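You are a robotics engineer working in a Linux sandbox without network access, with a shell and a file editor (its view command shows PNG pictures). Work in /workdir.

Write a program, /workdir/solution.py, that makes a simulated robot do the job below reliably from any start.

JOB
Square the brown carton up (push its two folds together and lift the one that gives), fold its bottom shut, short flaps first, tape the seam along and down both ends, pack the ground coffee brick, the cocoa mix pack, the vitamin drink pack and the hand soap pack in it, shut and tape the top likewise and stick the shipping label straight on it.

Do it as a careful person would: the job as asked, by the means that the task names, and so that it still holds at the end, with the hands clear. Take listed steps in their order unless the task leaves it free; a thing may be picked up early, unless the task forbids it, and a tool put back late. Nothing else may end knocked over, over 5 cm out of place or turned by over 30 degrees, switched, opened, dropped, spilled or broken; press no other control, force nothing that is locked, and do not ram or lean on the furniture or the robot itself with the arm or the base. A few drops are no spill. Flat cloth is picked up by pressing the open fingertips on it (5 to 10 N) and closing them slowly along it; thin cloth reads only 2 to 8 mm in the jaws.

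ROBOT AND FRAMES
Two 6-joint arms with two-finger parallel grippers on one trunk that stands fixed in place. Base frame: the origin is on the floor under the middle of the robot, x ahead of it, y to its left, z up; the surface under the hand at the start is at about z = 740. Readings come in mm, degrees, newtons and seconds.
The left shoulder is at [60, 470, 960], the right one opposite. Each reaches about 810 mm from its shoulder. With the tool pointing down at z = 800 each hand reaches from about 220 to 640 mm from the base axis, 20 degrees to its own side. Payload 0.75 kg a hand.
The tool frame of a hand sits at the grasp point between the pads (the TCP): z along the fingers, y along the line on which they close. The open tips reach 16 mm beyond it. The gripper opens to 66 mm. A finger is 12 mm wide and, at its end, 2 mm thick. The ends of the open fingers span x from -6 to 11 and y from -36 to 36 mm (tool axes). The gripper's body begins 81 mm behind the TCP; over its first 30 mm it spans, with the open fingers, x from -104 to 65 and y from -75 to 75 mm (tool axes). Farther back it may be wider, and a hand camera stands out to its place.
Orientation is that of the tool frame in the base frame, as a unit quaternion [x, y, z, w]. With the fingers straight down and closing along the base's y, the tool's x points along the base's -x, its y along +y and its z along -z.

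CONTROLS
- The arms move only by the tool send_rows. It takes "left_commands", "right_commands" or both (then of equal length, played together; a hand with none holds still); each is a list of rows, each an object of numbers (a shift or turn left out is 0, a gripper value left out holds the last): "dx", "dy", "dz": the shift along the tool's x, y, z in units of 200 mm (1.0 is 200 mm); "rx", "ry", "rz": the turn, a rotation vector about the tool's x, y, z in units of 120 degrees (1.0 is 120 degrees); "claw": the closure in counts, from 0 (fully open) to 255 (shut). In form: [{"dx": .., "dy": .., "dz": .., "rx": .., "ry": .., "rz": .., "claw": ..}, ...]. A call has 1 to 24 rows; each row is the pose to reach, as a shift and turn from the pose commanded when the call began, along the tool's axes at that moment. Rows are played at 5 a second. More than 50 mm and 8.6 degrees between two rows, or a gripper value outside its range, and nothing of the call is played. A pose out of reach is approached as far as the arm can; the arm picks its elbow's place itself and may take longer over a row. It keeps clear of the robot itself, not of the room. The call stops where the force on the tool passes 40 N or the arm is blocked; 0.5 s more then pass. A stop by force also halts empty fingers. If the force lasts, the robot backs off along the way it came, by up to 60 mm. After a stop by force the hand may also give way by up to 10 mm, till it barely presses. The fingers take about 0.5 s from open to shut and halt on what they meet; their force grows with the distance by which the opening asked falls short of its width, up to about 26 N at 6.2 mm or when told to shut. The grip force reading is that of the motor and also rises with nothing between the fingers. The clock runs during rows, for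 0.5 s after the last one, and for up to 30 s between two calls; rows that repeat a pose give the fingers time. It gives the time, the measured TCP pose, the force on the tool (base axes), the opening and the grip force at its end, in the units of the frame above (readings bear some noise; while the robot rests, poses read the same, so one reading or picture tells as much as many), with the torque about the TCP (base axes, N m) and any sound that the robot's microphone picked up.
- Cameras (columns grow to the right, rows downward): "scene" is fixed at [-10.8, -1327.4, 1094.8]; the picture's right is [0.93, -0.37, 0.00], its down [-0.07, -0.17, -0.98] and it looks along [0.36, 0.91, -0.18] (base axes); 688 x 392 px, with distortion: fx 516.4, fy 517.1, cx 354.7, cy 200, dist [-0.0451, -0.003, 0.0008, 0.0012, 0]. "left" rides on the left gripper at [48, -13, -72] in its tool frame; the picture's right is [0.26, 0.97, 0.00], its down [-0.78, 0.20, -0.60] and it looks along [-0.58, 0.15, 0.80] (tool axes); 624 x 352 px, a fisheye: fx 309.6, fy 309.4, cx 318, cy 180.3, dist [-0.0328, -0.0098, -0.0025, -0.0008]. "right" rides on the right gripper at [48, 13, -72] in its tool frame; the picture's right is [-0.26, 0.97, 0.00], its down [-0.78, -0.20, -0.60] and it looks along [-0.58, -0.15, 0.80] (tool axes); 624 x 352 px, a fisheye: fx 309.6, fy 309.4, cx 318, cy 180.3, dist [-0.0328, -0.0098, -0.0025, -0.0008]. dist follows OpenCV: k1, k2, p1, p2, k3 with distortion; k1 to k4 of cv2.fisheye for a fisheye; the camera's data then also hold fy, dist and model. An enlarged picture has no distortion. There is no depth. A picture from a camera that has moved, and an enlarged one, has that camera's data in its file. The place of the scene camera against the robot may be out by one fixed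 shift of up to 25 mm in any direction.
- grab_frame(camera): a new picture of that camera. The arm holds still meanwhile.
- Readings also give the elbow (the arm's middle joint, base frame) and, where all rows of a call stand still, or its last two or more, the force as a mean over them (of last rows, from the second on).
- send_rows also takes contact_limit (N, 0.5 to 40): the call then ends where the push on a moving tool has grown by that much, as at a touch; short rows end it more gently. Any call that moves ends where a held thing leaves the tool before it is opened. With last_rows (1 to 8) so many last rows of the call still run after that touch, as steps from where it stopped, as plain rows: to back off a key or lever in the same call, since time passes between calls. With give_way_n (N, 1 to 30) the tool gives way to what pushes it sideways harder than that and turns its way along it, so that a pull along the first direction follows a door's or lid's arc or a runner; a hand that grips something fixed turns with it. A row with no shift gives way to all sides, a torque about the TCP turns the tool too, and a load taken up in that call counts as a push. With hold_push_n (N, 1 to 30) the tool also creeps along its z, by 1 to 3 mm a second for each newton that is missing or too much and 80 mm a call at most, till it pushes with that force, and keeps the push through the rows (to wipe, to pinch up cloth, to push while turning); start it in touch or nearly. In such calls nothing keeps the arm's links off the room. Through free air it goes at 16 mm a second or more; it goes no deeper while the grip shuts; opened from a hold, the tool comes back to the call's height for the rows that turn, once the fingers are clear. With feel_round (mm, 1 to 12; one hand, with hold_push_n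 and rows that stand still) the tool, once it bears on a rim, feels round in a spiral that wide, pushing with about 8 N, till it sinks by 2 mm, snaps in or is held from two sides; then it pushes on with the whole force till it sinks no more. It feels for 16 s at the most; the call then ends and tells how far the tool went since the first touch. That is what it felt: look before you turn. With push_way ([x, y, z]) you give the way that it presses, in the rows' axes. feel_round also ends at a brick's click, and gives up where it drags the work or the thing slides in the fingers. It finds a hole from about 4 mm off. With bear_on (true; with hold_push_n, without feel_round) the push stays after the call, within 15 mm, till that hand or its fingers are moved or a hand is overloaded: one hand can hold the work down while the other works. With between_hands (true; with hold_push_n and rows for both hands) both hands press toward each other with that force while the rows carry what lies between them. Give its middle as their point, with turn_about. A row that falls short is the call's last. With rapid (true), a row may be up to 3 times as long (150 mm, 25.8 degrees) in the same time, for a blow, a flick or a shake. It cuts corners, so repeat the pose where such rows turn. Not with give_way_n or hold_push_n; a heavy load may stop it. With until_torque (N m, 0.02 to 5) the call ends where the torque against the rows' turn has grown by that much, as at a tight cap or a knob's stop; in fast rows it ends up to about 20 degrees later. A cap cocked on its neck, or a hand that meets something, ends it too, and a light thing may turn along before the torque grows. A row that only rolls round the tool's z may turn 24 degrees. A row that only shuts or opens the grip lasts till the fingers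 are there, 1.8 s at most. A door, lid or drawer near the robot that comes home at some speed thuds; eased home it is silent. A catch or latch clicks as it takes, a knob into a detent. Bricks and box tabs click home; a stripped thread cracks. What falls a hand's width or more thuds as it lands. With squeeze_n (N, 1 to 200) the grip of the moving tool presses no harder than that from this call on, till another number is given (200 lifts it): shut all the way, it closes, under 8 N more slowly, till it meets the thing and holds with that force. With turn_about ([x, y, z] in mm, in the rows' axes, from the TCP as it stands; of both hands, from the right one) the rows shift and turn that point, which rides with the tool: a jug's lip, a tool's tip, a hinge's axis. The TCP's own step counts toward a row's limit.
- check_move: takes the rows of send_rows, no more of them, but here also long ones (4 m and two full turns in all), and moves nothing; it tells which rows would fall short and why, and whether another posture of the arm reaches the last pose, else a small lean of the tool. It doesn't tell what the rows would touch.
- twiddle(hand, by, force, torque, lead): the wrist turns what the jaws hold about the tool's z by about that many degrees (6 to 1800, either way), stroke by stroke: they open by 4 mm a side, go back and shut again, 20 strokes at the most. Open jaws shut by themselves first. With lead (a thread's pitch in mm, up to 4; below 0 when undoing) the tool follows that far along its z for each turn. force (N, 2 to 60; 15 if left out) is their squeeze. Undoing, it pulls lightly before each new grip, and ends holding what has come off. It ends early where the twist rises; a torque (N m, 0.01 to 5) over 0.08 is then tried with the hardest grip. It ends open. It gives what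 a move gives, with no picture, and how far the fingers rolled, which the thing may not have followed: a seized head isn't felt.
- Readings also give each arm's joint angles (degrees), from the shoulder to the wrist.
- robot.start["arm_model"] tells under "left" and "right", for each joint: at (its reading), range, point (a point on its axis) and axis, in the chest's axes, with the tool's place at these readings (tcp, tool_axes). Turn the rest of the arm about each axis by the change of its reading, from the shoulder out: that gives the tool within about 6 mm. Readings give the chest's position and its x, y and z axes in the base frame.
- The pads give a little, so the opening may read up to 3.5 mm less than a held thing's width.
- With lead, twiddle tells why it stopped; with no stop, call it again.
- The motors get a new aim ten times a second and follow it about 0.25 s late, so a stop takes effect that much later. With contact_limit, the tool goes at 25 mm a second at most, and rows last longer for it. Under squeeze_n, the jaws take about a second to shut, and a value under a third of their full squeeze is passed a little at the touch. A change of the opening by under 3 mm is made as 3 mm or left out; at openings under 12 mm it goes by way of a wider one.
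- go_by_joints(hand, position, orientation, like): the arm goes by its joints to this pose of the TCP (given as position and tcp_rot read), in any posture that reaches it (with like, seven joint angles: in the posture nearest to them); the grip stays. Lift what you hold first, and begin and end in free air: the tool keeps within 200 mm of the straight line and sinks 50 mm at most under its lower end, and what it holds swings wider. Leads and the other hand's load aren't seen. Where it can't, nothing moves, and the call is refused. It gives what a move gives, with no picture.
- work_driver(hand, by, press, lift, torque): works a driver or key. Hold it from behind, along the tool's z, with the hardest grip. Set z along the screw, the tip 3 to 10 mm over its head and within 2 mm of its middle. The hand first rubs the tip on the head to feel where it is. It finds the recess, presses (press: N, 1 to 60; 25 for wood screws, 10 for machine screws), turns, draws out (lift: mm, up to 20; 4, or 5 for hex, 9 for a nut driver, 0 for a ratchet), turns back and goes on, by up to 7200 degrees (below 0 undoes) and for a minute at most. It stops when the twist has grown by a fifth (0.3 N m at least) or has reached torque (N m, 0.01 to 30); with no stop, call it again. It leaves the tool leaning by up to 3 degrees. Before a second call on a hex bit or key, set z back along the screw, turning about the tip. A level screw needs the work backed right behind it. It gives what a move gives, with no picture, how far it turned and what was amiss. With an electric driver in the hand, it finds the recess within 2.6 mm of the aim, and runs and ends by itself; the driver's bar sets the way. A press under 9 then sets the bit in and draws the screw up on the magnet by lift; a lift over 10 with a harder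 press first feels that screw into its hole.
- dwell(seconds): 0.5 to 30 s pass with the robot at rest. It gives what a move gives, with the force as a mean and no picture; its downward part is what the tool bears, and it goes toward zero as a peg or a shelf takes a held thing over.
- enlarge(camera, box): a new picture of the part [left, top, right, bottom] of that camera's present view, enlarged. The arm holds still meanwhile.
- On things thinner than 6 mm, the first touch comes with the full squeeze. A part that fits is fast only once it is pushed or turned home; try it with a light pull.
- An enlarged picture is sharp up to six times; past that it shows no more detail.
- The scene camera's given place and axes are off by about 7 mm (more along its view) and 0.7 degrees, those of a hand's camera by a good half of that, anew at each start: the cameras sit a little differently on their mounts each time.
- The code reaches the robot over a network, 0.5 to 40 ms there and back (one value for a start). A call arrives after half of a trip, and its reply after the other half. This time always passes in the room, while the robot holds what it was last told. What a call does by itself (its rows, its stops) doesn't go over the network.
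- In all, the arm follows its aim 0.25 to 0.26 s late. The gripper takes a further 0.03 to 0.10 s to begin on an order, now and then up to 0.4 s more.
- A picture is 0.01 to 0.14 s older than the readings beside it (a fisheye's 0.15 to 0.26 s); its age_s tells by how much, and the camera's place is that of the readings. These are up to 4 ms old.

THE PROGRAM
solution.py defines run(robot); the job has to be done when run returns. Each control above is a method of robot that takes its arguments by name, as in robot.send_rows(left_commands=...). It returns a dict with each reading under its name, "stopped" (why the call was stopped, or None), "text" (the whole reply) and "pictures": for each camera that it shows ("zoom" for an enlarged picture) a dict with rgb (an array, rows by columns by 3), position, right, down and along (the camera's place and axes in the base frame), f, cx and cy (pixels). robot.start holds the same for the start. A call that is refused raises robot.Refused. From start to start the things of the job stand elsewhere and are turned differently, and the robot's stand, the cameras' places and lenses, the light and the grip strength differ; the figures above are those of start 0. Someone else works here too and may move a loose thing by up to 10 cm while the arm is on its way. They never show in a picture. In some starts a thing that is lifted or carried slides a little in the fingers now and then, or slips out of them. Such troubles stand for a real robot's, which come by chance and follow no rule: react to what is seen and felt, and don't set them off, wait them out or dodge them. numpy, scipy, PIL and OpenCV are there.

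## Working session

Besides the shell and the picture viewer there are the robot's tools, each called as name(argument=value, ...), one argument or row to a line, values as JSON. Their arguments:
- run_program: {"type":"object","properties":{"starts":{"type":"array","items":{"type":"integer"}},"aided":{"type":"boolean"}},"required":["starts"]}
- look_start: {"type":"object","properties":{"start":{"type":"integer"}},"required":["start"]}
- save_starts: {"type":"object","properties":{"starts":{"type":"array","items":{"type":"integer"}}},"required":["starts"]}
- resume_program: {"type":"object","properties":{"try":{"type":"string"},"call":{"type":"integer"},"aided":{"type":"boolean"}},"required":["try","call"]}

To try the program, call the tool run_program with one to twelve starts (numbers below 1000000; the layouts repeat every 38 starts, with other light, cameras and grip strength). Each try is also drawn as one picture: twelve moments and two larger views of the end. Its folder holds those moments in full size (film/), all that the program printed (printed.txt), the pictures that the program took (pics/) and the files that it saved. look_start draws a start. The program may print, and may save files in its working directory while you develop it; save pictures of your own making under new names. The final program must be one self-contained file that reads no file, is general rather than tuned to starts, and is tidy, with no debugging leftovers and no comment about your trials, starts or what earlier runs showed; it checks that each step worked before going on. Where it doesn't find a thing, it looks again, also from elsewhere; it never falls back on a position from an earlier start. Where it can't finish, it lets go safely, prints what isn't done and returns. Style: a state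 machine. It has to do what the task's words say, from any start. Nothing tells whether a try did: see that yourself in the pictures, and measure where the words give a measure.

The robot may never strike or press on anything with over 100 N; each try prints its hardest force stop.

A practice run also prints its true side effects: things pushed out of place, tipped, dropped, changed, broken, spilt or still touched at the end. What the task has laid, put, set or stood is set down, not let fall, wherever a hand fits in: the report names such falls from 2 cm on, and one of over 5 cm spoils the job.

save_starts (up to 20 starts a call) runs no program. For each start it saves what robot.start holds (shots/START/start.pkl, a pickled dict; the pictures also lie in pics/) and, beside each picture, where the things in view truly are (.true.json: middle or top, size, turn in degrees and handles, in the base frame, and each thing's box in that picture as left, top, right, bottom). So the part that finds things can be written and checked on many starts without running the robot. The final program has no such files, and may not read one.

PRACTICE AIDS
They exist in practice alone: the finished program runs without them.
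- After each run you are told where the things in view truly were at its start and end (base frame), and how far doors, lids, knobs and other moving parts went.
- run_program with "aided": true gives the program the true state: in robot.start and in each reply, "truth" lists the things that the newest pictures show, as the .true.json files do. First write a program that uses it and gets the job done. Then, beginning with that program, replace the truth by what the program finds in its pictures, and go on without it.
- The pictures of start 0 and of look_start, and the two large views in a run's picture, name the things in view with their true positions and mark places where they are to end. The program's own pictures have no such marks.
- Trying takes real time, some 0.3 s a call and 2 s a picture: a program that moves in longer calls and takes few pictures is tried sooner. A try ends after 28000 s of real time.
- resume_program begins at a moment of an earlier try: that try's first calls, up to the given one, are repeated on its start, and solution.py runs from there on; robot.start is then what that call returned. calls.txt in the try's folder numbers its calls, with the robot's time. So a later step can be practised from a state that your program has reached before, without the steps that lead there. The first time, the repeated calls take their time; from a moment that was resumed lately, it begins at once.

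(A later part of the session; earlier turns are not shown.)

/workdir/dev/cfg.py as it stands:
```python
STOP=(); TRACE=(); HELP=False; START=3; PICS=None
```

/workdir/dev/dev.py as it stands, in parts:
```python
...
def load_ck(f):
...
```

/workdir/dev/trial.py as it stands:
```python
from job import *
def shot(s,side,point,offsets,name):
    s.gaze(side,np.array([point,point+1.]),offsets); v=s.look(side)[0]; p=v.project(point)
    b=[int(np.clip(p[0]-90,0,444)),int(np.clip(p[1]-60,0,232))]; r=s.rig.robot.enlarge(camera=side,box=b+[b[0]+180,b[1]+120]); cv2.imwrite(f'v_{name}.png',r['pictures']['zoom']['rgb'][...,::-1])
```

```bash
cd /workdir && cat src/i_job.py src/g_plan.py
```

```text
# ---------------------------------------------------------------------------------------------
# The state machine
# ---------------------------------------------------------------------------------------------

class State(Enum):
    LOOK_ROUND = auto()
    MAKE_ROOM = auto()
    SLIDE_CARTON = auto()
    SQUARE_UP = auto()
    CHECK_SQUARE = auto()
    STAND_UP = auto()
    SPREAD_FLAPS = auto()
    FOLD_SHORT_FLAPS = auto()
    FOLD_LONG_FLAPS = auto()
    FETCH_GUN = auto()
    TAPE_SEAM = auto()
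    PUT_GUN_BACK = auto()
    CHECK_TAPE = auto()
    TURN_OVER = auto()
    CHECK_TURN = auto()
    PACK = auto()
    CLEAR_WAY = auto()
    FETCH_LABEL = auto()
    STICK_LABEL = auto()
    PRESS_LABEL = auto()
    RECOVER = auto()
    GIVE_UP = auto()
    DONE = auto()


# Where the job is taken up again after trouble, if not in the state that had it.
FALLBACK = {State.SQUARE_UP: State.CHECK_SQUARE, State.STAND_UP: State.CHECK_SQUARE,
            State.FOLD_LONG_FLAPS: State.FOLD_SHORT_FLAPS, State.FETCH_GUN: State.PUT_GUN_BACK,
            State.TAPE_SEAM: State.PUT_GUN_BACK, State.TURN_OVER: State.CHECK_TURN, State.FETCH_LABEL: State.CLEAR_WAY}
FAULTS = Trouble, ValueError, LookupError, ArithmeticError
MOST_TROUBLES, MOST_VISITS, MOST_TAPE_PASSES = 5, 30, 4
END_UP = {"upturned": "bottom", "upright": "top"}


class Job(Worker):
    """Each state has a method of its name, which returns the next state."""

    def __init__(self, robot):
        super().__init__(robot)
        self.state = self.resume = State.LOOK_ROUND
        self.visits, self.troubles, self.passes = Counter(), Counter(), Counter()
        self.gun_place = None
        self.undone = ["squaring the carton up", "taping the bottom", *(f"packing the {pack.name}" for pack in self.packs),
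                       "taping the top", "sticking the label on"]

    def run(self):
        while self.state is not State.DONE:
            self.visits[self.state] += 1
            try:
                if self.visits[self.state] > MOST_VISITS:
                    self.state = State.GIVE_UP
                self.state = self.step()
            except FAULTS as trouble:
                print(f"{self.state.name}: {trouble}")
                if not isinstance(trouble, Trouble): import traceback; print(traceback.format_exc()) #DEV
                self.troubles[self.state] += 1
                if self.state is not State.RECOVER:
                    self.resume = FALLBACK.get(self.state, self.state)
                self.state = State.RECOVER if self.troubles[self.state] < MOST_TROUBLES else State.GIVE_UP
        print("Not done: " + ", ".join(self.undone) if self.undone else "The job is done.")

    def step(self):
        return getattr(self, self.state.name.lower())()

    def tick_off(self, task):
        self.undone = [other_task for other_task in self.undone if other_task != task]

    def recover(self):
        for side in (RIGHT, LEFT):
            self.free_hand(side)
        held = self.rig[LEFT].held
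        if held and held.thing in self.packs:
            self.set_down(held.thing, held.thing.frame())
        self.rest(*(side for side in SIDES if not self.rig[side].held))
        return self.resume

    def give_up(self):
        for side in (RIGHT, LEFT):
            with contextlib.suppress(*FAULTS):
                self.free_hand(side)
                held = self.rig[side].held
                if held and held.thing in self.things():
                    self.set_down(held.thing, self.gun_place if held.thing is self.gun else held.thing.frame())
                self.rest(side)
        return State.DONE

    def look_round(self):
        for side in SIDES:
            self.rig.wake(side)
        self.survey()
        self.gun_place = self.gun.frame()
        self.choose_spots()
        self.rest(RIGHT)
        return State.MAKE_ROOM

    def make_room(self):
        """Parks the packs that lie where the carton is to be worked on."""
        for pack in self.packs:
            if not pack.sure:
                self.locate(pack, LEFT)
        zones = self.work_zones()
        waiting = [pack for pack in self.packs if pack.moves < 1 and clearance(skin(pack.boxes(), 15), zones) < -6]
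        if not waiting:
            self.rest(LEFT)
            return State.SLIDE_CARTON
        pack, grip, spot = self.next_to_park(waiting) or (waiting[0], None, None)
        if grip is None:
            self.nudge(pack)
        elif self.take(pack, grip):
            self.set_down(pack, pack.frame(spot))
            pack.moves += 1
        return State.MAKE_ROOM

    def slide_carton(self):
        """Slides the flat carton to the squaring spot: one hand shifts it, two hands turn it."""
        carton = self.carton
        self.locate(carton, RIGHT)
        _, shifted, turned, goal = self.slide_plan()
        turn, far = wrap(turned.values[2] - carton.values[2]), norm(shifted.middle() - carton.middle()) > 30
        if abs(turn) < 1 and norm(goal.middle() - carton.middle()) < 12:
            return State.SQUARE_UP
        if abs(turn) < 1 or far:
            stages, points = [carton, shifted, goal if abs(turn) < 1 else shifted], {RIGHT: vec(10, 0, 8)}
        else:
            angles = np.linspace(0, np.clip(turn, -65, 65), 6)[1:]
            stages = [carton] + [carton.centred(shifted.middle(), carton.values[2] + angle) for angle in angles]
            points = turning_points(carton, stages[-1])
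        self.drag({side: drag_ways(side, [at(stage.frame(), point) for stage in stages]) for side, point in points.items()}, 8)
        carton.values = stages[-1].values
        self.rest(LEFT)
        return State.SLIDE_CARTON

    def square_up(self):
        carton = self.carton
        wall = 2 if carton.stance == "flat" else carton.values[Carton.WALL]
        self.meet_folds(wall, (0, -1, 1)[(self.visits[self.state] - 1) % 3])
        self.push_open(wall)
        self.lean_over()
        return State.CHECK_SQUARE

    def check_square(self):
        carton = self.carton
        spot = carton.values[:3] if carton.lies() else self.squaring_spot
        self.inspect(*(carton.moved(spot, stance, wall, [0] * 4)
                       for stance, wall in (("tube", 84), ("tube", 55), ("tube", 28), ("flat", 2))))
        if carton.stance == "flat":
            return State.SLIDE_CARTON
        if carton.lies() and carton.values[Carton.WALL] < 68:
            return State.SQUARE_UP
        self.tick_off("squaring the carton up")
        return State.STAND_UP if carton.lies() else State.SPREAD_FLAPS

    def stand_up(self):
        self.quarter_turn()
        return State.CHECK_SQUARE

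    def spread_flaps(self):
        """Draws the standing carton to where it is to be packed or shut, and spreads its long flaps."""
        self.inspect()
        packing = self.carton.stance == "upright" and not all(pack.packed() for pack in self.packs)
        self.spread_at(self.packing_spot if packing else self.closing_spot)
        self.rest(LEFT)
        return State.PACK if packing else State.FOLD_SHORT_FLAPS

    def fold_short_flaps(self):
        carton = self.carton
        self.inspect(*(carton.moved(carton.values[:3], flaps=(80, 80, left, 48)) for left in (-32, 48)
                       if carton.values[Carton.RIGHT_FLAP] > 0))
        for flap in (Carton.FAR, Carton.NEAR):
            if carton.values[flap] < 50:
                self.fold_short(flap)
                return State.FOLD_SHORT_FLAPS
        return State.FOLD_LONG_FLAPS

    def fold_long_flaps(self):
        carton = self.carton
        self.rest(RIGHT)
        shorts_free = carton.values[Carton.LEFT_FLAP] < 20
        if shorts_free:
            self.hold_shorts()
        self.fold_long(RIGHT)
        if shorts_free:
            self.withdraw([LEFT], 90, 15)
        self.fold_long(LEFT)
        self.leave_flap(LEFT)
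        carton.values[Carton.LEFT_FLAP] = 50
        self.span_seam()
        self.leave_flap(RIGHT)
        return State.FETCH_GUN

    def fetch_gun(self):
        self.inspect()
        self.locate(self.gun, RIGHT)
        self.gun_place = self.gun.frame()
        return State.TAPE_SEAM if self.take(self.gun, GUN_GRIP) else State.FETCH_GUN

    def tape_seam(self):
        self.passes[self.carton.stance] += 1
        self.tape_far_end()
        self.tape_near_end()
        self.rest(LEFT)
        return State.PUT_GUN_BACK

    def put_gun_back(self):
        if self.rig[RIGHT].held:
            self.rig[RIGHT].held.values[:] = 0
            self.set_down(self.gun, self.gun_place)
        self.locate(self.gun, RIGHT)
        if np.less(gap_between(self.gun.frame(), self.gun_place), (25, 15)).all():
            return State.CHECK_TAPE
        self.take(self.gun, GUN_GRIP)
        return State.PUT_GUN_BACK

    def check_tape(self):
        """Goes on if the tape is whole. If not, the seam is taped again."""
        carton = self.carton
        self.inspect(carton.moved(carton.values[:3], flaps=(80, 80, 48, 48)))
        if max(carton.values[Carton.LEFT_FLAP:]) < 75:
            return State.FOLD_LONG_FLAPS
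        carton.values[Carton.FAR:] = 90
        gaps = self.tape_gaps()
        if not gaps:
            self.tick_off(f"taping the {END_UP[carton.stance]}")
        elif self.passes[carton.stance] < MOST_TAPE_PASSES:
            print("The tape has a gap at the " + " and the ".join(gaps))
            self.rest(RIGHT)
            self.span_seam()
            return State.FETCH_GUN
        return State.TURN_OVER if carton.stance == "upturned" else State.CLEAR_WAY

    def turn_over(self):
        self.half_turn()
        self.rest(LEFT)
        return State.CHECK_TURN

    def check_turn(self):
        carton = self.carton
        self.inspect(*(carton.moved(carton.values[:3], stance, flaps=[angle] * 4)
                       for stance, angle in (("upright", 0), ("upturned", 90)) if stance != carton.stance))
        return State.SPREAD_FLAPS if carton.stance == "upright" else State.TURN_OVER

    def pack(self):
        self.inspect()
        self.look_inside()
        self.rest(RIGHT)
        for pack in self.packs:
            if pack.packed():
                self.tick_off(f"packing the {pack.name}")
                continue
            if not pack.sure:
                self.locate(pack, LEFT)
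            grip = self.packing_grip(pack)
            if grip is None:
                self.nudge(pack)
            elif self.take(pack, grip):
                self.stow(pack)
            self.rest(LEFT)
            return State.PACK
        return State.SPREAD_FLAPS

    def clear_way(self):
        """Draws the carton aside if it stands in the left hand's way to the label."""
        carton = self.carton
        self.inspect()
        self.rest(RIGHT)
        self.locate(self.feeder, LEFT)
        spot = self.labelling_spot()
        if norm(spot - carton.values[:3]) < 1 or self.visits[self.state] > 3:
            return State.FETCH_LABEL
        self.rest(LEFT)
        self.drag({RIGHT: [[top_press(RIGHT, at(stage.mouth(), 2 * Z), 10) for stage in (carton, carton.moved(spot))]]}, 12)
        carton.values[:3] = spot
        return State.CLEAR_WAY

    def fetch_label(self):
        self.peel_label()
        return State.STICK_LABEL

    def stick_label(self):
        arm = self.rig[LEFT]
        if not arm.held:
            return State.PRESS_LABEL
        self.approach(LEFT, [sticking_way(self.carton.label_place())], step=24)
        self.rig.settle(LEFT)
        for height in (230, 300):
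            self.gaze(RIGHT, arm.held.landmarks(), [vec(x, y, height) for x in (0, 50, 100) for y in (-40, -90)])
            views = self.look(RIGHT)
            arm.held.values[:] = 0
            if self.measure(arm.held, views, (20, 12, 7, 4, 3)) > FITS:
                self.measure(self.carton, views, plain=0.15)
                self.lay_label()
                self.rest(LEFT)
                return State.PRESS_LABEL
        arm.held, self.feeder.has_label = None, True
        self.rest(LEFT)
        return State.CLEAR_WAY

    def press_label(self):
        """Presses the label on all over, and checks that it lies straight."""
        carton = self.carton
        self.dab_label([(along, across) for along in (38, 0, -38) for across in (-20, 20)], 8)
        self.withdraw([RIGHT], 0, 40)
        self.inspect()
        label = Label(carton.label_place())
        self.gaze(RIGHT, label.landmarks(), [vec(x, y, 260) for x in (0, -50, 50) for y in (-40, -90)])
        found = self.measure(label, self.look(RIGHT), (20, 12, 7, 4, 3)) > FITS
        if found and np.less(gap_between(label.frame(), carton.label_place()), (15, 5)).all():
            self.tick_off("sticking the label on")
        self.rest(RIGHT)
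        return State.DONE


def run(robot):
    Job(robot).run()


# ---------------------------------------------------------------------------------------------
# Where on the table each piece of work is done
# ---------------------------------------------------------------------------------------------

def squaring_ways(carton):
    return [(LEFT, fixed_fold_stop(carton, wall)) for wall in (2, 90)] + \
           [(RIGHT, rising_fold_push(carton, wall)) for wall in (2, 60, 100, 135)]


def closing_ways(carton):
    ways = [(side, long_flap_pinch(carton, side, angle)) for side in SIDES for angle in (0, -75)]
    ways += [(RIGHT, backed(short_flap_pinch(carton, flap, 0), 45)) for flap in (Carton.FAR, Carton.NEAR)]
    ways += [(side, long_flap_push(carton, side, 90)) for side in SIDES]
    ways += [(LEFT, short_flaps_hold(carton)[0]), (LEFT, seam_span(carton, 3)), (LEFT, side_hold(carton, 3))]
    return ways + [(RIGHT, gun_at(carton, *place) @ GUN_GRIP) for place in (TAPE_WAY[0], TAPE_WAY[-1])]


def footprint(carton, margin=0):
    """A box round a lying carton's outline or a standing carton's walls."""
    x = (-110, 260) if carton.lies() else span(228)
    y = span(254 if carton.lies() else 158)
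    return box(carton.frame(), (x[0] - margin, x[1] + margin), (y[0] - margin, y[1] + margin), (0, 60))


class Planner(Workplace):
    """Chooses the spots for the work, and where the packs wait meanwhile."""

    def __init__(self, robot):
        super().__init__(robot)
        self.squaring_spot = self.closing_spot = self.packing_spot = None

    def fixtures(self):
        return FURNITURE[1:] + self.leaflet + self.feeder.boxes() + self.gun.boxes()

    def awkwardness(self, ways, shapes, room=30):
        """By how many mm the hands have to stretch, and they or the carton's shapes come too near to what stands fast."""
        fixtures, hand = self.fixtures(), skin(hand_boxes(np.eye(4), SHUT), 45)
        stretch = sum(np.interp(reach(side, M), (545, 572, 700), (0, 27, 900)) for side, M in ways)
        cramp = sum(np.interp(clearance(at(M, hand), fixtures, 20), (-30, 8, 20), (500, 24, 0)) for _, M in ways)
        return stretch + cramp + 3 * sum(max(0, room - clearance(skin([shape], 30), fixtures, room)) for shape in shapes)

    def overhang(self, carton, margin):
        return max(0, self.near_edge + margin - skin([footprint(carton)], 500)[:, 0].min())

    def choose_spots(self):
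        def best(preferred, xs, ys, yaws, cost):
            return min((vec(*spot) for spot in itertools.product(xs, ys, yaws)),
                       key=lambda spot: cost(spot) + 0.15 * norm((spot - preferred) * (1, 1, 3)))

        def for_squaring(spot):
            carton = self.carton.moved(spot, "flat")
            leaning = box(carton.frame(), (-190, -110), span(254), (45, 110))
            return self.awkwardness(squaring_ways(carton), [footprint(carton), leaning]) + self.overhang(carton, -50)

        def for_closing(spot):
            tall, low = (self.carton.moved(spot, stance, 90, [0] * 4) for stance in ("upturned", "upright"))
            roller = box(low.frame(), (110, 160), span(60), (30, 100))
            clamps = [(side, half_turn_way(tall, side)[i]) for side in SIDES for i in (2, -3)]
            return self.awkwardness(closing_ways(tall) + closing_ways(low) + clamps, [footprint(low), roller]) / 2 + \
                3 * self.overhang(low, -12) + 2 * max(0, PLATFORM[0] + 75 - at(low.frame(), -114 * X)[0])

        def for_packing(spot):
            carton = self.carton.moved(spot, "upright", 90, [0] * 4)
            ways = [(LEFT, M) for pack in self.packs for M in packing_way(carton, pack, pack_grip(pack, 0, 18, 0))[::3]]
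            ways += [(side, long_flap_pinch(carton, side, -75)) for side in SIDES]
            return self.awkwardness(ways, [footprint(carton)]) / 2 + 3 * self.overhang(carton, -25) + \
                max(0, spot[1] + 380 - self.left_edge)

        self.packing_spot = best((335, 0, -20), range(305, 410, 15), range(-30, 90, 15), (-40, -25, -10), for_packing)
        self.squaring_spot = best((370, -125, -90), range(305, 410, 15), range(-170, -90, 15), (-100, -90, -80), for_squaring)
        self.closing_spot = best((375, -65, -18), range(330, 410, 15), range(-140, -40, 15), (-32, -25, -18, -11), for_closing)

    def slide_plan(self):
        """The flat carton's stages: where it lies, shifted to where there is room, turned there, at the squaring spot."""
        carton, goal, fixtures = self.carton, self.carton.moved(self.squaring_spot), self.fixtures()[1:]
        here, yaw, outline = carton.middle(), carton.values[2], skin([box(np.eye(4), (-110, 260), span(254), (5, 5))], 25)
        outline = outline[(np.abs(outline[:, :2] - (75, 0)) > (180, 120)).any(1)]

        def room(*stages):
            points = np.concatenate([at(M, outline) for M in dense([stage.frame() for stage in stages], 40, 8)])
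            return clearance(points, fixtures, 24)

        turn = wrap(goal.values[2] - yaw)
        if abs(turn) < 4 or abs(turn) < 10 and room(carton.centred(goal.middle(), yaw)) > min(room(goal), 24) - 8:
            turn, goal = 0, carton.centred(goal.middle(), yaw)

        def plan(middle):
            return [carton, carton.centred(middle, yaw), carton.centred(middle, yaw + turn), goal]

        def cost(middle):
            stages = plan(middle)
            turning = [carton.centred(middle, yaw + share * turn) for share in np.linspace(0, 1, 2 + int(abs(turn) / 25))]
            presses = [(side, top_press(side, at(stage.frame(), point), 32)) for stage in turning[::len(turning) - 1]
                       for side, point in turning_points(stages[1], stages[2]).items()]
            lacks = (min(room(carton), 24) - room(*stages[:2]), 24 - room(*turning), min(room(goal), 24) - room(*stages[2:]))
            return 4 * np.maximum(lacks, 0).sum() + (self.awkwardness(presses, []) / 2 + 12 * (norm(middle - here) > 1) if turn else 0) + \
                0.05 * norm(middle - goal.middle()) + max(0, self.near_edge + 80 - middle[0])

        return plan(min([here, goal.middle()] + [vec(x, y, TABLE) for x in range(290, 450, 20) for y in range(-330, -140, 20)], key=cost))

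    def work_zones(self):
        """Boxes in which no pack may lie."""
        stages = [stage.frame() for stage in self.slide_plan()]
        zones = [footprint(self.carton.moved((*M[:2, 3], yaw_of(M))), 22) for M in dense(stages, 50, 15)[1:]]
        M = flat_pose(*self.squaring_spot)
        zones += [box(M, (-185, -110), span(290), (0, 60)), box(M, (-300, -110), span(110), (0, 60))]
        zones += [box(flat_pose(*self.closing_spot), span(110), (0, 255), (0, 60))]
        return zones + [footprint(self.carton.moved(spot, "upright"), 75) for spot in (self.closing_spot, self.packing_spot)]

    def gaps(self, pack, spots, *groups):
        """For each group of boxes, how far from them the pack would lie at each spot; last, how far within the table."""
        outline = skin(pack.boxes(vec(0, 0, 0)), 35)
        outline = outline[outline[:, 2] == outline[:, 2].max()]
        turned = {yaw: outline @ rot(Z, yaw).T for yaw in set(spots[:, 2])}
        points = np.array([turned[yaw] + (x, y, 0) for x, y, yaw in spots])
        edges = np.minimum(points[..., 0].min(1) - self.near_edge, self.left_edge - points[..., 1].max(1))
        return [np.min([distances(points, *b).min(1) for b in boxes], 0) for boxes in groups] + [edges]

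    def neighbours(self, pack):
        return [b for thing in self.packs + [self.carton] if thing is not pack for b in thing.boxes()]

    def spot_costs(self, pack, spots):
        """How bad the spots are for a pack that the left hand is to take later."""
        neighbours, fixtures, edges = self.gaps(pack, spots, self.neighbours(pack), self.fixtures())
        stretch = np.linalg.norm(spots[:, :2] - SHOULDER[LEFT][:2], axis=1)
        lacks = np.array([22 - edges, 26 - neighbours, 60 - fixtures, stretch - 520, 260 - stretch])
        return np.where((edges > 2) & (neighbours > 10), (4, 3, 2, 1, 1) @ np.maximum(lacks, 0), math.inf)

    def parking_places(self, pack):
        """Places (x, y, yaw) outside of the work zones, the best first."""
        spots = np.array(list(itertools.product(np.arange(self.near_edge + 35, 690, 15.0),
                                                np.arange(60, self.left_edge - 30, 15.0), range(0, 180, 30))))
        room = self.gaps(pack, spots, self.work_zones())[0]
        costs = self.spot_costs(pack, spots) - 0.3 * np.minimum(room, 110) + 20 * np.maximum(-room, 0)
        return [spots[i] for i in np.argsort(costs)[:25] if costs[i] < math.inf]

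    def pose_cost(self, side, M, opening, *ignored):
        """How awkward it is for a hand to come down to this pose; infinite where it cannot."""
        found = self.rig[side].posture_for([backed(M, 50), M]) if reach(side, M) < 585 else None
        room = found and clearance(at(M, skin(hand_boxes(np.eye(4), opening), 12)), self.obstacles(*ignored)[1:], 25)
        return found[0] + 4 * (25 - room) if found and room > 2 else math.inf

    def grip_cost(self, pack, spot, grip):
        return self.pose_cost(LEFT, pack.frame(spot) @ grip, pack.opening, pack)

    def next_to_park(self, waiting):
        """The pack, grip and place for the handiest move out of the work zones; None if there is none."""
        takes = [(self.grip_cost(pack, pack.values, grip) + abs(lean) + abs(offset), pack, grip)
                 for pack in waiting for flip in (0, 180) for lean in (0, 18, -18, 30, -35) for offset in (0, 14, -14)
                 for grip in [pack_grip(pack, flip, lean, offset)]]
        places = {}
        for cost, pack, grip in sorted(takes, key=lambda take: take[0])[:12]:
            if cost < math.inf:
                if pack not in places:
                    places[pack] = self.parking_places(pack)
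                puts = [(self.grip_cost(pack, spot, grip) + 4 * rank, spot)
                        for rank, place in enumerate(places[pack]) for spot in (place, place + (0, 0, 180))]
                cost, spot = min(puts, key=lambda put: put[0], default=(math.inf, None))
                if cost < math.inf:
                    return pack, grip, spot
        return None

    def packing_grip(self, pack):
        """The handiest grip on a pack of those with which the hand fits into the carton; None if there is none."""
        cost, grip = min(((self.grip_cost(pack, pack.values, grip) + 10 * rank, grip)
                          for rank, (lean, offset) in enumerate(((15, -4), (22, 4), (6, -16), (-3, -26)))
                          for grip in (pack_grip(pack, flip, lean, offset) for flip in (0, 180))), key=lambda take: take[0])
        return grip if cost < math.inf else None

    def nudge_plan(self, pack):
        """The hand and way that slide a pack, by its top, to where the left hand can take it better."""
        steps = np.array([length * rot(Z, angle)[:, 0] for angle in range(0, 360, 20) for length in (45, 80, 115, 150)])
        costs = self.spot_costs(pack, pack.values + steps) + 0.2 * np.linalg.norm(steps, axis=1)
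        for share in (0.25, 0.5, 0.75):
            costs[self.gaps(pack, pack.values + share * steps, self.neighbours(pack) + self.fixtures())[0] < 6] = math.inf
        for i in np.argsort(costs)[:12]:
            point, options = at(pack.frame(), pack.size[2] * Z) - 8 * unit(steps[i]), []
            for side, lean, azimuth in itertools.product(SIDES, (15, 35), (0, -50, 50, -100, 100)):
                M = top_press(side, point, lean, azimuth)
                way = [M, shift(M, steps[i])]
                options.append((sum(self.pose_cost(side, M, SHUT, pack) for M in way), side, way))
            cost, side, way = min(options, key=lambda option: option[0])
            if cost + costs[i] < math.inf:
                return side, way
        raise Trouble(f"no hand can get at the {pack.name}")

    def labelling_spot(self):
        """The nearest spot for the shut carton at which it is out of the left hand's way to the label."""
        here = self.carton.values[:3]
        hand = np.concatenate([at(M, skin(hand_boxes(np.eye(4), 40), 25)) for M in peeling_way(self.feeder)[:3]])

        def cost(step):
            carton = self.carton.moved(here + step)
            walls = box(carton.frame(), span(228), span(158), (0, 106))
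            ways = [(LEFT, M) for M in sticking_way(carton.label_place())[::4]]
            return self.awkwardness(ways, [walls], 20) + 3 * self.overhang(carton, -25) + \
                6 * (22 - clearance(hand, [walls], 22)) + 0.1 * norm(step) + 25 * step.any()

        return here + min((vec(x, y, 0) for x in range(-45, 46, 15) for y in range(-195, 46, 15)), key=cost)
```

```bash
cd /workdir && ls runs | tail -12 && ls runs/092*2* && cat dev/dev.py dev/exp.py
```

```text
091_start5
091_start6
091_start7
091_start8
092_start0
092_start1
092_start2
092_start4
092_start5
092_start6
092_start7
092_start8
calls.txt
ck
film
film.png
looks
out.txt
pics
printed.txt
solution.py
from exp import *
import cfg
def true_place(T,t):
    if isinstance(t,Pack): a=T[t.name]; return vec(*a['centre'][:2],a['yaw'])
    if isinstance(t,Carton): a=T['brown carton']; return vec(*a['centre'][:2],a['yaw'])
    if isinstance(t,(Feeder,Label)): a=T['shipping label']; return vec(*a['centre'][:2],a['yaw']+90)
    a=T['red tape gun']; return vec(*at(flat_pose(*a['centre'][:2],a['yaw']),[142,-51,0])[:2],a['yaw'])
def i_(v): return str(np.round(v).astype(int).tolist()).replace(' ','')
class DevRig(Rig):
    def send(s,steps,options):
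        try: Rig.send(s,steps,options)
        finally: DevRig.job.trace(steps)
class Dev(Job):
    def say(s,*a): print(f'  {s.rig.robot.n}',*a,flush=True)
    def look(s,*sides):
        spy=s.rig.robot; V=Job.look(s,*sides)
        meta=[dict(side=v.arm.side,png=cv2.imencode('.png',spy.pics[v.arm.side]['rgb'])[1],f=v.focus[0],fy=v.focus[1],cx=v.middle[0],cy=v.middle[1],dist=v.distortion[-2::-1]) for i,v in enumerate(V)]
        os.makedirs('looks',exist_ok=True); pickle.dump((snapshot(s),meta),open(f'looks/{spy.n:04d}.pkl','wb')); return V
    def measure(s,thing,views,*a,**k):
        v0=thing.values.copy(); ok=Job.measure(s,thing,views,*a,**k); T=s.rig.robot.truth; e=''
        try:
            if isinstance(thing,Held): e='err'+i_(at(thing.frame(),at(inv(thing.thing.frame()),thing.thing.middle()))-T[thing.name.replace('tape gun','red tape gun')]['centre'])
            elif isinstance(thing,Carton) and s.carton.stance!='flat': return ok
            else: d=thing.values[:3]-true_place(T,thing); d[2]=wrap(d[2],180); e='err'+i_(d)
        except KeyError: pass
        s.say('see',thing.name[:6],('' if ok>FITS else 'BAD ')+'%d/%d'%s.support,i_(thing.values),'by',i_(thing.values-v0),e); return ok
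    def true_carton(s):
        T=s.rig.robot.truth; a=T.get('brown carton')
        if not a: return ''
        o=f"T{i_(a['centre'])} yaw {a['yaw']:.0f} tilt {a['tilt']:.0f} "
        o+=' '.join(f"{n.split()[2][0]}{n.split()[3][0].upper()}{v['now']:.0f}" for n,v in sorted(T.items()) if 'now' in v and n.startswith('brown') and abs(v['now'])>.9 and ('wall' not in n or 'left' in n))
        return o
    def zoom(s,P,w=80,name=None):
        spy=s.rig.robot; c=pickle.load(open(f'/workdir/shots/{cfg.START}/start.pkl','rb'))['pictures']['scene']; d=P-c['position']; z=d@c['along']
        x,y=c['cx']+c['f']*(d@c['right'])/z,c['cy']+c['f']*(d@c['down'])/z
        r=spy.robot.enlarge(camera='scene',box=[int(x-w/2),int(y-w*.4),int(x+w/2),int(y+w*.4)]); spy.n+=1
        cv2.imwrite(f'v_{name or spy.n}.png',r['pictures']['zoom']['rgb'][...,::-1])
    def trace(s,steps):
        spy=s.rig.robot
        if s.state.name not in cfg.TRACE: return
        if cfg.PICS and (P:=cfg.PICS(s,steps)) is not None: s.zoom(P)
        F=inv(s.carton.frame() if s.carton.lies() else s.carton.mouth()); o=''
        for k in steps: a=s.rig[k]; o+=f"{k[0]}{i_(at(F@a.tool(),END))} lag{i_(F[:3,:3]@a.lag())} F{i_(F[:3,:3]@a.force)} w{a.width:.0f} "
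        h=s.rig[RIGHT].held
        if h and h.name=='tape gun' and RIGHT in steps:
            t=spy.truth['red tape gun']; G=h.frame(); c=at(G,[-142,51,0]); e=unit(vec(*t['centre'])-t['handles'][0]); a=unit(c-at(G,[-235,34,0]))
            R=turn_matrix(np.degrees(np.cross(a,e))); tr=vec(*t['centre'])+R@(G[:3,3]-c)
            tv=s.true_values(); C=s.carton.moved(tv[:3]).mouth(); Ft=inv(C); ar=s.rig[RIGHT]
            s.say('roller',i_(at(F,G[:3,3])),'true',i_(at(Ft,tr)),'tilt %.0f'%np.degrees(np.arctan2(-(R@G[:3,0])[2],(Ft[:3,:3]@R@G[:3,0])[0])),'lag',i_(F[:3,:3]@ar.lag()),'F',i_(F[:3,:3]@ar.force),'box',i_(np.r_[at(F,C[:3,3])[:2],tv[2]-s.carton.values[2],spy.truth['brown carton']['centre'][2]%100])); return
        if 'LABEL' in s.state.name:
            t=spy.truth['shipping label']; tv=s.true_values(); L=s.carton.moved(tv[:3]).label_place()
            s.say(o,'label',i_(at(inv(L),t['centre'])),'yaw %.0f tilt %.0f'%(wrap(t['yaw']+90-tv[2],180),t['tilt']),i_(np.array(t['foot_top_z'])-L[2,3]),'box',i_(tv[:3])); return
        s.say(o,s.true_carton())
    def step(s):
        DevRig.job=s; s.rig.__class__=DevRig
        spy=s.rig.robot; os.makedirs('ck',exist_ok=True); open(f'ck/{spy.n:04d}_{s.state.name}_t{spy.clock:.0f}.pkl','wb').write(snapshot(s))
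        print(f'{spy.n} t={spy.clock:.0f} {s.state.name}',flush=True)
        if s.state.name in cfg.STOP and spy.n!=s.first: raise SystemError('stop')
        return Job.step(s)
    def true_values(s):
        T=s.rig.robot.truth; a=T['brown carton']; c=s.carton; th=T['brown carton left wall']['now']
        if c.lies(): return np.r_[a['centre'][:2],a['yaw'],th,0,0,0,0]
        end='top' if c.stance=='upright' else 'bottom'; yaw=wrap(a['yaw'],180); th=180-th if end=='top' else th; sn,cs=sincos(th)
        mid=vec(*a['centre'])-rot(Z,yaw)@vec(75*cs,75*sn+1.8,0); names=('right','left','front','back') if end=='top' else ('left','right','front','back')
        return np.r_[mid[:2],yaw,th,[T.get(f'brown carton {n} {end} flap',{'now':np.nan})['now'] for n in names]]
    def inspect(s,*guesses):
        Job.inspect(s,*guesses); t=s.true_values(); e=np.nan_to_num(s.carton.values-t); e[2]=wrap(e[2],180)
        s.say('insp %.2f'%s.share,s.carton.stance[:5],i_(s.carton.values),'err',i_(e),'' if s.rig.robot.truth['brown carton']['tilt'] in (0,90) else 'tilt %s'%s.rig.robot.truth['brown carton']['tilt'])
def load_ck(f):
    j,truth=pickle.load(open(f,'rb'))
    class R: start=pickle.load(open('/workdir/shots/0/start.pkl','rb'))
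    n=Job(R)
    for a,b in [(j,n),(j.rig,n.rig)]+list(zip(j.things(),n.things()))+[(j.rig[k],n.rig[k]) for k in SIDES]:
        for k,v in b.__dict__.items(): a.__dict__.setdefault(k,v)
    if j.packing_spot is None and j.closing_spot is not None:
        keep=j.closing_spot,j.squaring_spot; j.choose_spots(); j.closing_spot,j.squaring_spot=keep
    return j,truth
def run(robot):
    if robot.start.get('clock',0)>0:
        def d(f):
            if abs(int(f.split('_t')[-1][:-4])-robot.start['clock'])>4: return 1e9
            j=pickle.load(open(f,'rb'))[0]; return round(sum(norm(j.rig[k].reported[:3,3]-robot.start[k+'_position']) for k in SIDES),1) if 'left_position' in robot.start else 0
        f=min(sorted(glob.glob('/workdir/runs/*/ck/*'),reverse=True),key=d); j,truth=load_ck(f); print(d(f),end=' ')
        if d(f)>8: raise Exception('no checkpoint')
        print('from',f); j.rig.robot=Spy(robot,int(f.split('/')[-1][:4]),truth); j.visits.clear()
    else: j=Dev(Spy(robot))
    j.first=j.rig.robot.n
    try: j.run()
    except SystemError: pass
import trial
if hasattr(trial,'patch'): trial.patch(Dev)
"""Practice harness round job.Job: checkpoints, logs of the views, comparison with the truth."""
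import pickle, time, os, glob, importlib
import job
from job import *
np.set_printoptions(precision=1,suppress=True,linewidth=190)
class Spy:
    def __init__(s,robot,n=0,truth=None):
        s.robot=robot; s.n=n; s.start=robot.start; s.Refused=robot.Refused; s.truth=truth or {}; s.fresh=set(); s.pics={}; s.clock=robot.start.get('clock',0); s.note(robot.start)
    def note(s,r):
        if 'truth' in r:
            for t in r['truth']: s.truth[t['name']]=t
            s.fresh={t['name'] for t in r['truth']}
        s.clock=r.get('clock',s.clock)
    def __getattr__(s,name):
        def f(**kw):
            s.n+=1; r=getattr(s.robot,name)(**kw); s.note(r); s.pics.update(r.get('pictures') or {})
            for l in r['text'].split('\n'):
                if l.startswith(('stopped','heard')) or 'out of reach' in l or 'itself' in l: print(f'   ! {s.n} {l[:130]}')
            return r
        return f
def snapshot(j):
    spy=j.rig.robot; j.rig.robot=None; b=pickle.dumps((j,spy.truth)); j.rig.robot=spy; return b
def run(robot):
    import dev
    dev.run(robot)
```

```bash
cd /workdir && sed -n 1,200p runs/092_start2/out.txt | cut -c1-170 | awk '$0 ~ /SQUARE_UP/ {f=1} f' | head -60; sed -n 185,215p runs/092_start2/calls.txt | cut -c1-200
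```

```text
157 t=283 SQUARE_UP
183 t=331 CHECK_SQUARE
  189 insp 0.78 tube [336,-118,-88,82,0,0,0,0] err [-1,-11,-1,4,0,0,0,0] 
189 t=338 STAND_UP
201 t=370 CHECK_SQUARE
  213 insp 0.46 tube [354,-66,-105,61,0,0,0,0] err [-34,-51,-84,-28,0,0,0,0] tilt 104
213 t=386 SQUARE_UP
228 t=420 CHECK_SQUARE
CHECK_SQUARE: the carton is not to be seen as it should be
240 t=440 RECOVER
243 t=449 CHECK_SQUARE
CHECK_SQUARE: the carton is not to be seen as it should be
255 t=467 RECOVER
258 t=478 CHECK_SQUARE
CHECK_SQUARE: the carton is not to be seen as it should be
270 t=497 RECOVER
273 t=508 CHECK_SQUARE
CHECK_SQUARE: the carton is not to be seen as it should be
285 t=527 RECOVER
288 t=537 CHECK_SQUARE
CHECK_SQUARE: the carton is not to be seen as it should be
300 t=556 GIVE_UP
Not done: taping the bottom, packing the ground coffee brick, packing the cocoa mix pack, packing the vitamin drink pack, packing the hand soap pack, taping the top, stic
185 335.1 s dwell
186 335.1 s grab_frame
187 337.5 s send_rows
188 338.5 s dwell
189 338.6 s grab_frame
190 346.8 s send_rows
191 349.5 s send_rows
192 351.0 s send_rows
193 352.4 s send_rows
194 353.5 s send_rows
195 356.7 s send_rows
196 362.0 s send_rows
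197 364.5 s send_rows
198 365.3 s send_rows
199 367.4 s send_rows
200 368.7 s send_rows
201 370.1 s send_rows
202 372.6 s send_rows
203 373.7 s dwell
204 373.7 s grab_frame
205 375.2 s send_rows
206 376.2 s dwell
207 376.3 s grab_frame
208 382.4 s send_rows
209 383.5 s dwell
210 383.5 s grab_frame
211 385.5 s send_rows
212 386.5 s dwell
213 386.5 s grab_frame
214 393.8 s send_rows
215 397.4 s send_rows
```

View /workdir/runs/092_start2/film.png

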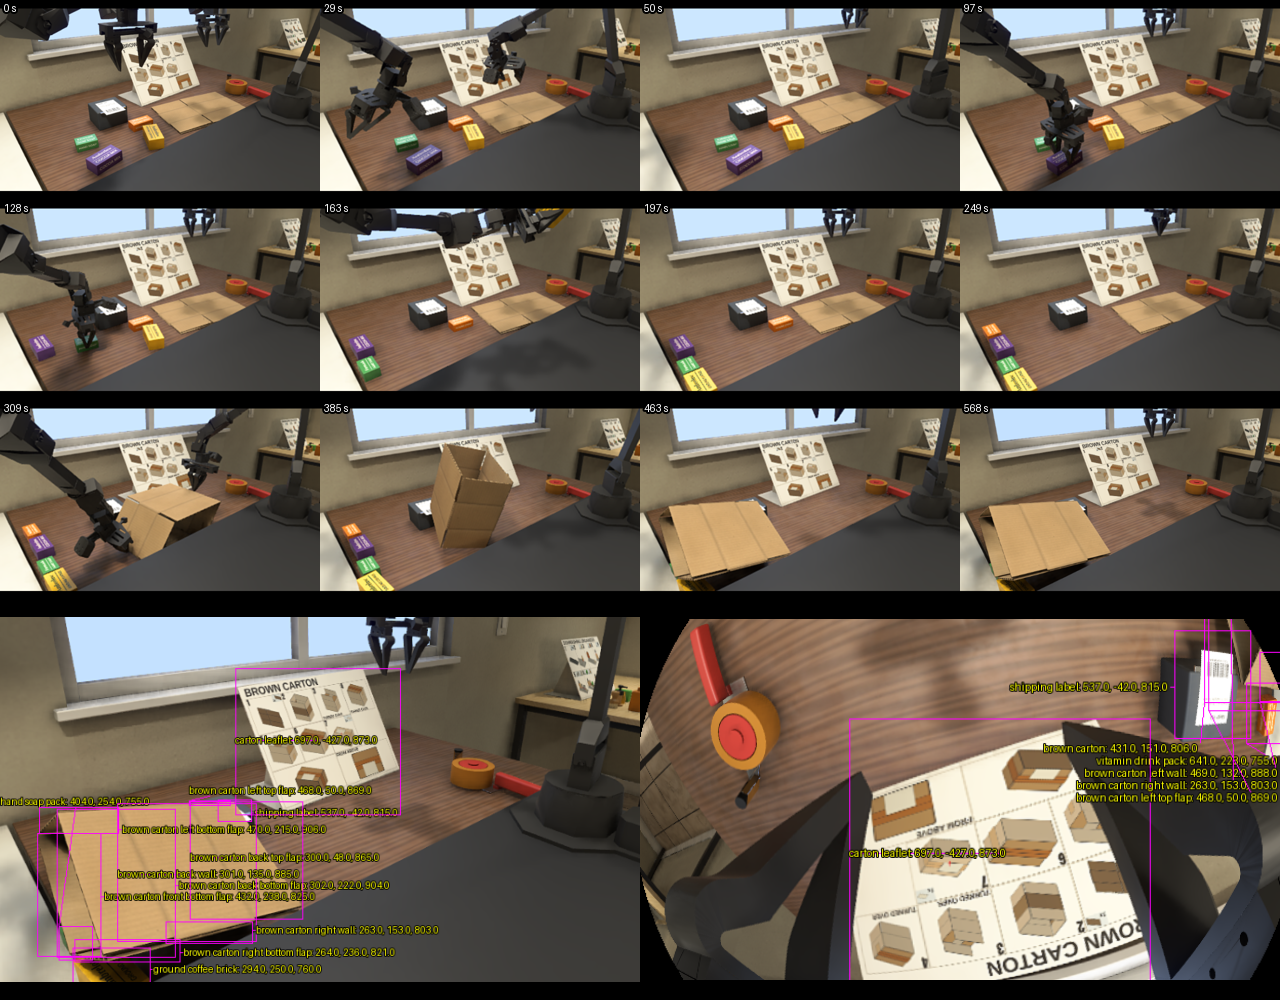

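```bash
cd /workdir && echo "STOP=('SQUARE_UP','SPREAD_FLAPS'); TRACE=('STAND_UP',); HELP=False; START=2; PICS=lambda s,steps: __import__('numpy').array([380,-90,880.])" > dev/cfg.py && cat dev/trial.py | head -20; sed -i 's/def zoom(s,P,w=80,name=None)/def zoom(s,P,w=getattr(cfg,"W",80),name=None)/' dev/dev.py; echo "W=200" >> dev/cfg.py; python3 - <<'E'
import sys; sys.path.insert(0,'dev')
import dev
j,t=dev.load_ck([f for f in __import__('glob').glob('runs/092_start2/ck/0189*')][0])
print(j.closing_spot,j.squaring_spot,j.packing_spot,j.feeder.values,j.near_edge)
E
```

```text
from job import *
def shot(s,side,point,offsets,name):
    s.gaze(side,np.array([point,point+1.]),offsets); v=s.look(side)[0]; p=v.project(point)
    b=[int(np.clip(p[0]-90,0,444)),int(np.clip(p[1]-60,0,232))]; r=s.rig.robot.enlarge(camera=side,box=b+[b[0]+180,b[1]+120]); cv2.imwrite(f'v_{name}.png',r['pictures']['zoom']['rgb'][...,::-1])
[360. -95. -18.] [335. -95. -90.] [335.  30. -10.] [536.  -40.4  -5.7] 184.0
```

View /workdir/runs/092_start2/film/09.png

```text
The path /workdir/runs/092_start2/film/09.png does not exist. Please provide a valid path.
```

resume_program(
  try="092_start2",
  call=189,
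  aided=true,
)

```text
start 2: the program ran to its end; ended at 429 s after 66 calls; force stops 0; side effects: none; picture: runs/093_start2/film.png
truly, at the start (base frame, mm): brown carton middle [406.0, -326.0, 742.0], turned -102.0 degrees; ground coffee brick middle [336.0, -91.0, 760.0], turned 156.0 degrees; brown carton inside top [363.0, -316.0, 818.0], turned -102.0 degrees; cocoa mix pack middle [331.0, 96.0, 758.0], turned -79.0 degrees; vitamin drink pack middle [446.0, -118.0, 755.0], turned -96.0 degrees; hand soap pack middle [454.0, 99.0, 755.0], turned -102.0 degrees; shipping label middle [537.0, -42.0, 815.0], turned -95.0 degrees; brown carton back bottom flap middle [288.0, -453.0, 751.0], turned to 0.0 degrees (shut 90.0, open 0.0); brown carton back wall middle [375.0, -472.0, 751.0], turned to 178.0 degrees (shut 90.0, open 0.0); brown carton front bottom flap middle [320.0, -307.0, 742.0], turned to 0.0 degrees (shut 90.0, open 0.0); brown carton left bottom flap middle [331.0, -273.0, 748.0], turned to 0.0 degrees (shut 90.0, open 0.0); brown carton left wall middle [414.0, -291.0, 748.0], turned to 2.0 degrees (shut 90.0, open 0.0); brown carton back top flap middle [461.0, -491.0, 751.0], turned to 0.0 degrees (shut 90.0, open 0.0); brown carton front top flap middle [493.0, -345.0, 742.0], turned to 0.0 degrees (shut 90.0, open 0.0); brown carton left top flap middle [497.0, -309.0, 748.0], turned to 0.0 degrees (shut 90.0, open 0.0); label feeder middle [563.0, -44.0, 777.0], turned -95.0 degrees
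truly, at the end (base frame, mm): brown carton middle [388.0, -12.0, 921.0], turned 160.0 degrees; ground coffee brick middle [294.0, 250.0, 760.0], turned 7.0 degrees; brown carton inside top [353.0, -90.0, 945.0], turned 160.0 degrees; cocoa mix pack middle [519.0, 223.0, 758.0], turned 1.0 degrees; vitamin drink pack middle [641.0, 223.0, 755.0], turned 1.0 degrees; hand soap pack middle [400.0, 238.0, 755.0], turned 0.0 degrees; shipping label middle [537.0, -42.0, 815.0], turned -96.0 degrees; brown carton back bottom flap middle [316.0, -167.0, 968.0], turned to 0.3 degrees (shut 90.0, open 0.0); brown carton right bottom flap middle [238.0, -57.0, 957.0], turned to -0.0 degrees (shut 90.0, open 0.0); brown carton front bottom flap middle [362.0, -25.0, 1005.0], turned to 0.2 degrees (shut 90.0, open 0.0); brown carton left bottom flap middle [442.0, -133.0, 1008.0], turned to 0.0 degrees (shut 90.0, open 0.0); brown carton back wall middle [342.0, -154.0, 884.0], turned to 91.0 degrees (shut 90.0, open 0.0); brown carton right wall middle [263.0, -45.0, 877.0], turned to 89.0 degrees (shut 90.0, open 0.0); brown carton left wall middle [467.0, -121.0, 928.0], turned to 89.0 degrees (shut 90.0, open 0.0); brown carton back top flap middle [367.0, -141.0, 800.0], turned to -0.4 degrees (shut 90.0, open 0.0); brown carton right top flap middle [287.0, -32.0, 797.0], turned to -0.0 degrees (shut 90.0, open 0.0)
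truly, parts that move: brown carton back bottom flap turns from 90 (shut) to 0 (open) degrees: 0 at the start, -11.4 to 7.1 on the way, 0.3 at the end; brown carton back wall turns from 90 (shut) to 0 (open) degrees: 178 at the start, 45 to 178 on the way, 91 at the end; brown carton front bottom flap turns from 90 (shut) to 0 (open) degrees: 0 at the start, 0 to 0.2 on the way, 0.2 at the end; brown carton left bottom flap turns from 90 (shut) to 0 (open) degrees: 0 at the start, 0 to 0 on the way, 0 at the end; brown carton left wall turns from 90 (shut) to 0 (open) degrees: 2 at the start, 2 to 135 on the way, 89 at the end; brown carton back top flap turns from 90 (shut) to 0 (open) degrees: 0 at the start, -3.3 to 0 on the way, -0.4 at the end; brown carton front top flap turns from 90 (shut) to 0 (open) degrees: 0 at the start, 0 to 0.1 on the way, 0.1 at the end; brown carton left top flap turns from 90 (shut) to 0 (open) degrees: 0 at the start, 0 to 6.5 on the way, 0.2 at the end
```

```bash
cd /workdir && cat runs/093_start2/out.txt | cut -c1-170 | head -40; ./sh.sh 4 0.55 >/dev/null; cat sh.sh
```

```text
0.5 from /workdir/runs/092_start2/ck/0189_STAND_UP_t338.pkl
189 t=339 STAND_UP
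  191 r[48,-118,357] lag[21,18,188] F[4,1,-3] w50  T[337,-107,742] yaw -87 tilt 0 lW78
  193 r[25,-135,175] lag[-1,-1,2] F[-1,-1,2] w50  T[337,-107,742] yaw -87 tilt 0 lW78
  195 r[18,-90,151] lag[0,0,2] F[4,0,1] w50  T[337,-107,742] yaw -87 tilt 0 lW78
  197 r[15,-87,155] lag[-3,2,7] F[5,-3,11] w5  T[338,-102,742] yaw -88 tilt 0 bB-8 lW76
  199 r[15,-84,170] lag[-3,2,3] F[-1,0,-3] w3  T[328,-99,747] yaw -88 tilt 4 bB-11 lW75
  201 r[-89,-78,143] lag[2,-1,0] F[0,0,-4] w2  T[281,-104,891] yaw -89 tilt 21 bB2 lW74
  203 r[-25,-86,198] lag[-18,0,116] F[1,8,1] w2  T[339,-32,1005] yaw -176 tilt 82 bB-1 lW74
  205 r[-7,-84,85] lag[1,-1,2] F[-1,-1,4] w2  T[418,-33,946] yaw 161 tilt 103 bB2 lW74
  207 r[-7,-83,83] lag[1,0,0] F[-2,-2,5] w2  T[417,-31,945] yaw 161 tilt 103 bB2 lW75
  209 r[-6,-83,49] lag[2,0,13] F[-3,-8,28] w2  T[394,-17,927] yaw 158 tilt 108 bB7 bT-3 lT6 lW92
  211 r[-7,-84,34] lag[1,-1,-2] F[0,-1,5] w44  T[388,-12,921] yaw 160 tilt 103 lW89
  213 r[-20,-92,91] lag[-2,1,-3] F[0,0,-2] w44  T[388,-12,921] yaw 160 tilt 103 lW89
213 t=370 CHECK_SQUARE
CHECK_SQUARE: the carton is not to be seen as it should be
225 t=384 RECOVER
228 t=392 CHECK_SQUARE
CHECK_SQUARE: the carton is not to be seen as it should be
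240 t=407 RECOVER
243 t=415 CHECK_SQUARE
  255 insp 0.47 tube [352,-64,-104,61,0,0,0,0] err [-36,-52,-84,-28,0,0,0,0] tilt 103
255 t=429 SQUARE_UP
#!/bin/bash
# usage: sh.sh [number of runs] [grep -v pattern] : newest runs' prints
for n in $(ls /workdir/runs | cut -d_ -f1 | sort -u | tail -${1:-1}); do
for d in /workdir/runs/${n}_*; do echo "== $(basename $d)"; cat $d/out.txt $d/printed.txt | grep -Ev "${2:-^$}|^  File|^    [a-z^~]|^    +[~^]" | cut -c1-170; done; done
```

View /workdir/pics/s.png

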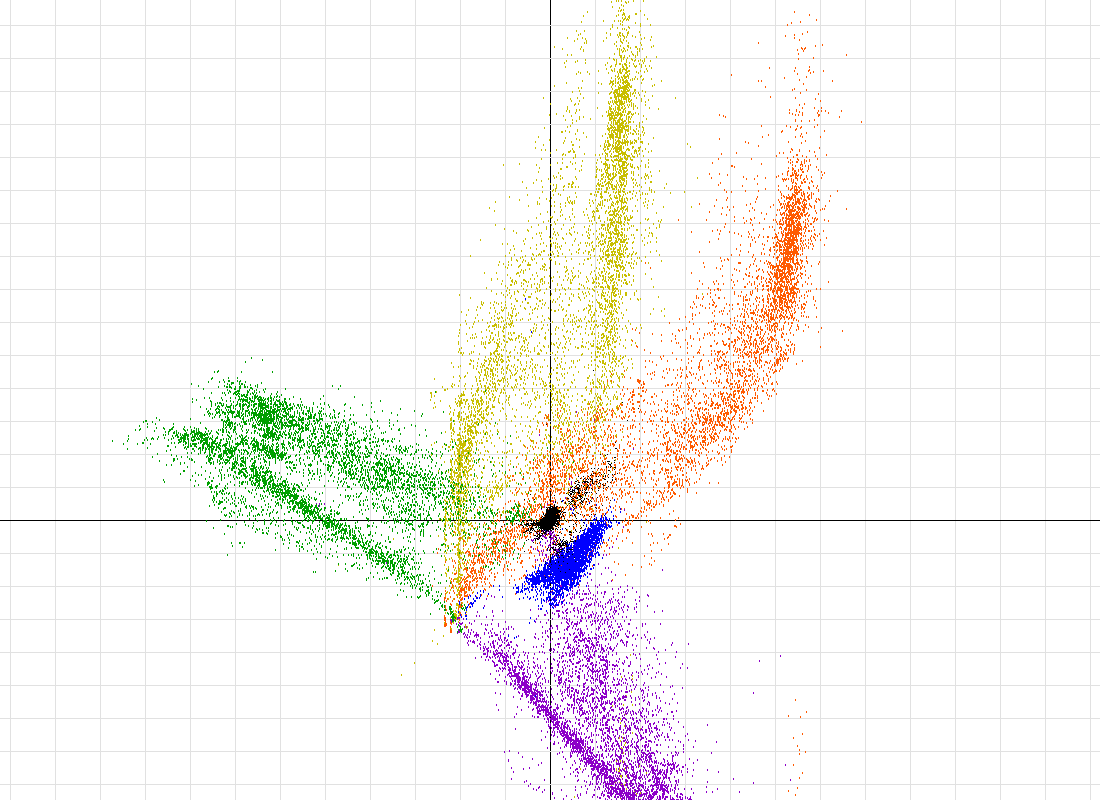

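```bash
cd /workdir && cat vs.sh sheet.py; ls runs/093_start2/
```

```text
#!/bin/bash
cd /workdir; python - "$@" <<'P'
import sys,glob; sys.path.insert(0,'dev')
from draw import *
n=sorted(glob.glob('runs/*'))[-1][:8]; F=sorted(glob.glob(n+'*/v_*.png')); w=int(sys.argv[2]) if len(sys.argv)>2 else 500
ims=[cv2.imread(f)[...,::-1] for f in F]; sheet([cv2.resize(i,(w,w*2//3),interpolation=cv2.INTER_AREA) for i in ims],int(sys.argv[1])); print([f[-9:] for f in F])
P
import sys
from PIL import Image, ImageDraw
def sheet(fs,out,cols=3,scale=1.0,label=True):
    ims=[Image.open(f).convert('RGB') for f in fs]
    ims=[i.resize((int(i.width*scale),int(i.height*scale)),Image.LANCZOS) if scale!=1 else i for i in ims]
    w=max(i.width for i in ims);h=max(i.height for i in ims)
    rows=(len(ims)+cols-1)//cols
    S=Image.new('RGB',(w*cols,h*rows))
    for k,(i,f) in enumerate(zip(ims,fs)):
        if label: ImageDraw.Draw(i).text((3,3),'/'.join(f.split('/')[-3:]),fill=(0,255,0))
        S.paste(i,((k%cols)*w,(k//cols)*h))
    S.save(out)
if __name__=='__main__':
    sheet(sys.argv[4:],sys.argv[1],int(sys.argv[2]),float(sys.argv[3]))
calls.txt
ck
film
film.png
looks
out.txt
pics
printed.txt
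solution.py
v_191.png
v_193.png
v_195.png
v_197.png
v_199.png
v_201.png
v_203.png
v_205.png
v_207.png
v_209.png
v_211.png
v_213.png
```

```bash
cd /workdir && ./vs.sh 4 380
```

```text
['v_191.png', 'v_193.png', 'v_195.png', 'v_197.png', 'v_199.png', 'v_201.png', 'v_203.png', 'v_205.png', 'v_207.png', 'v_209.png', 'v_211.png', 'v_213.png']
```

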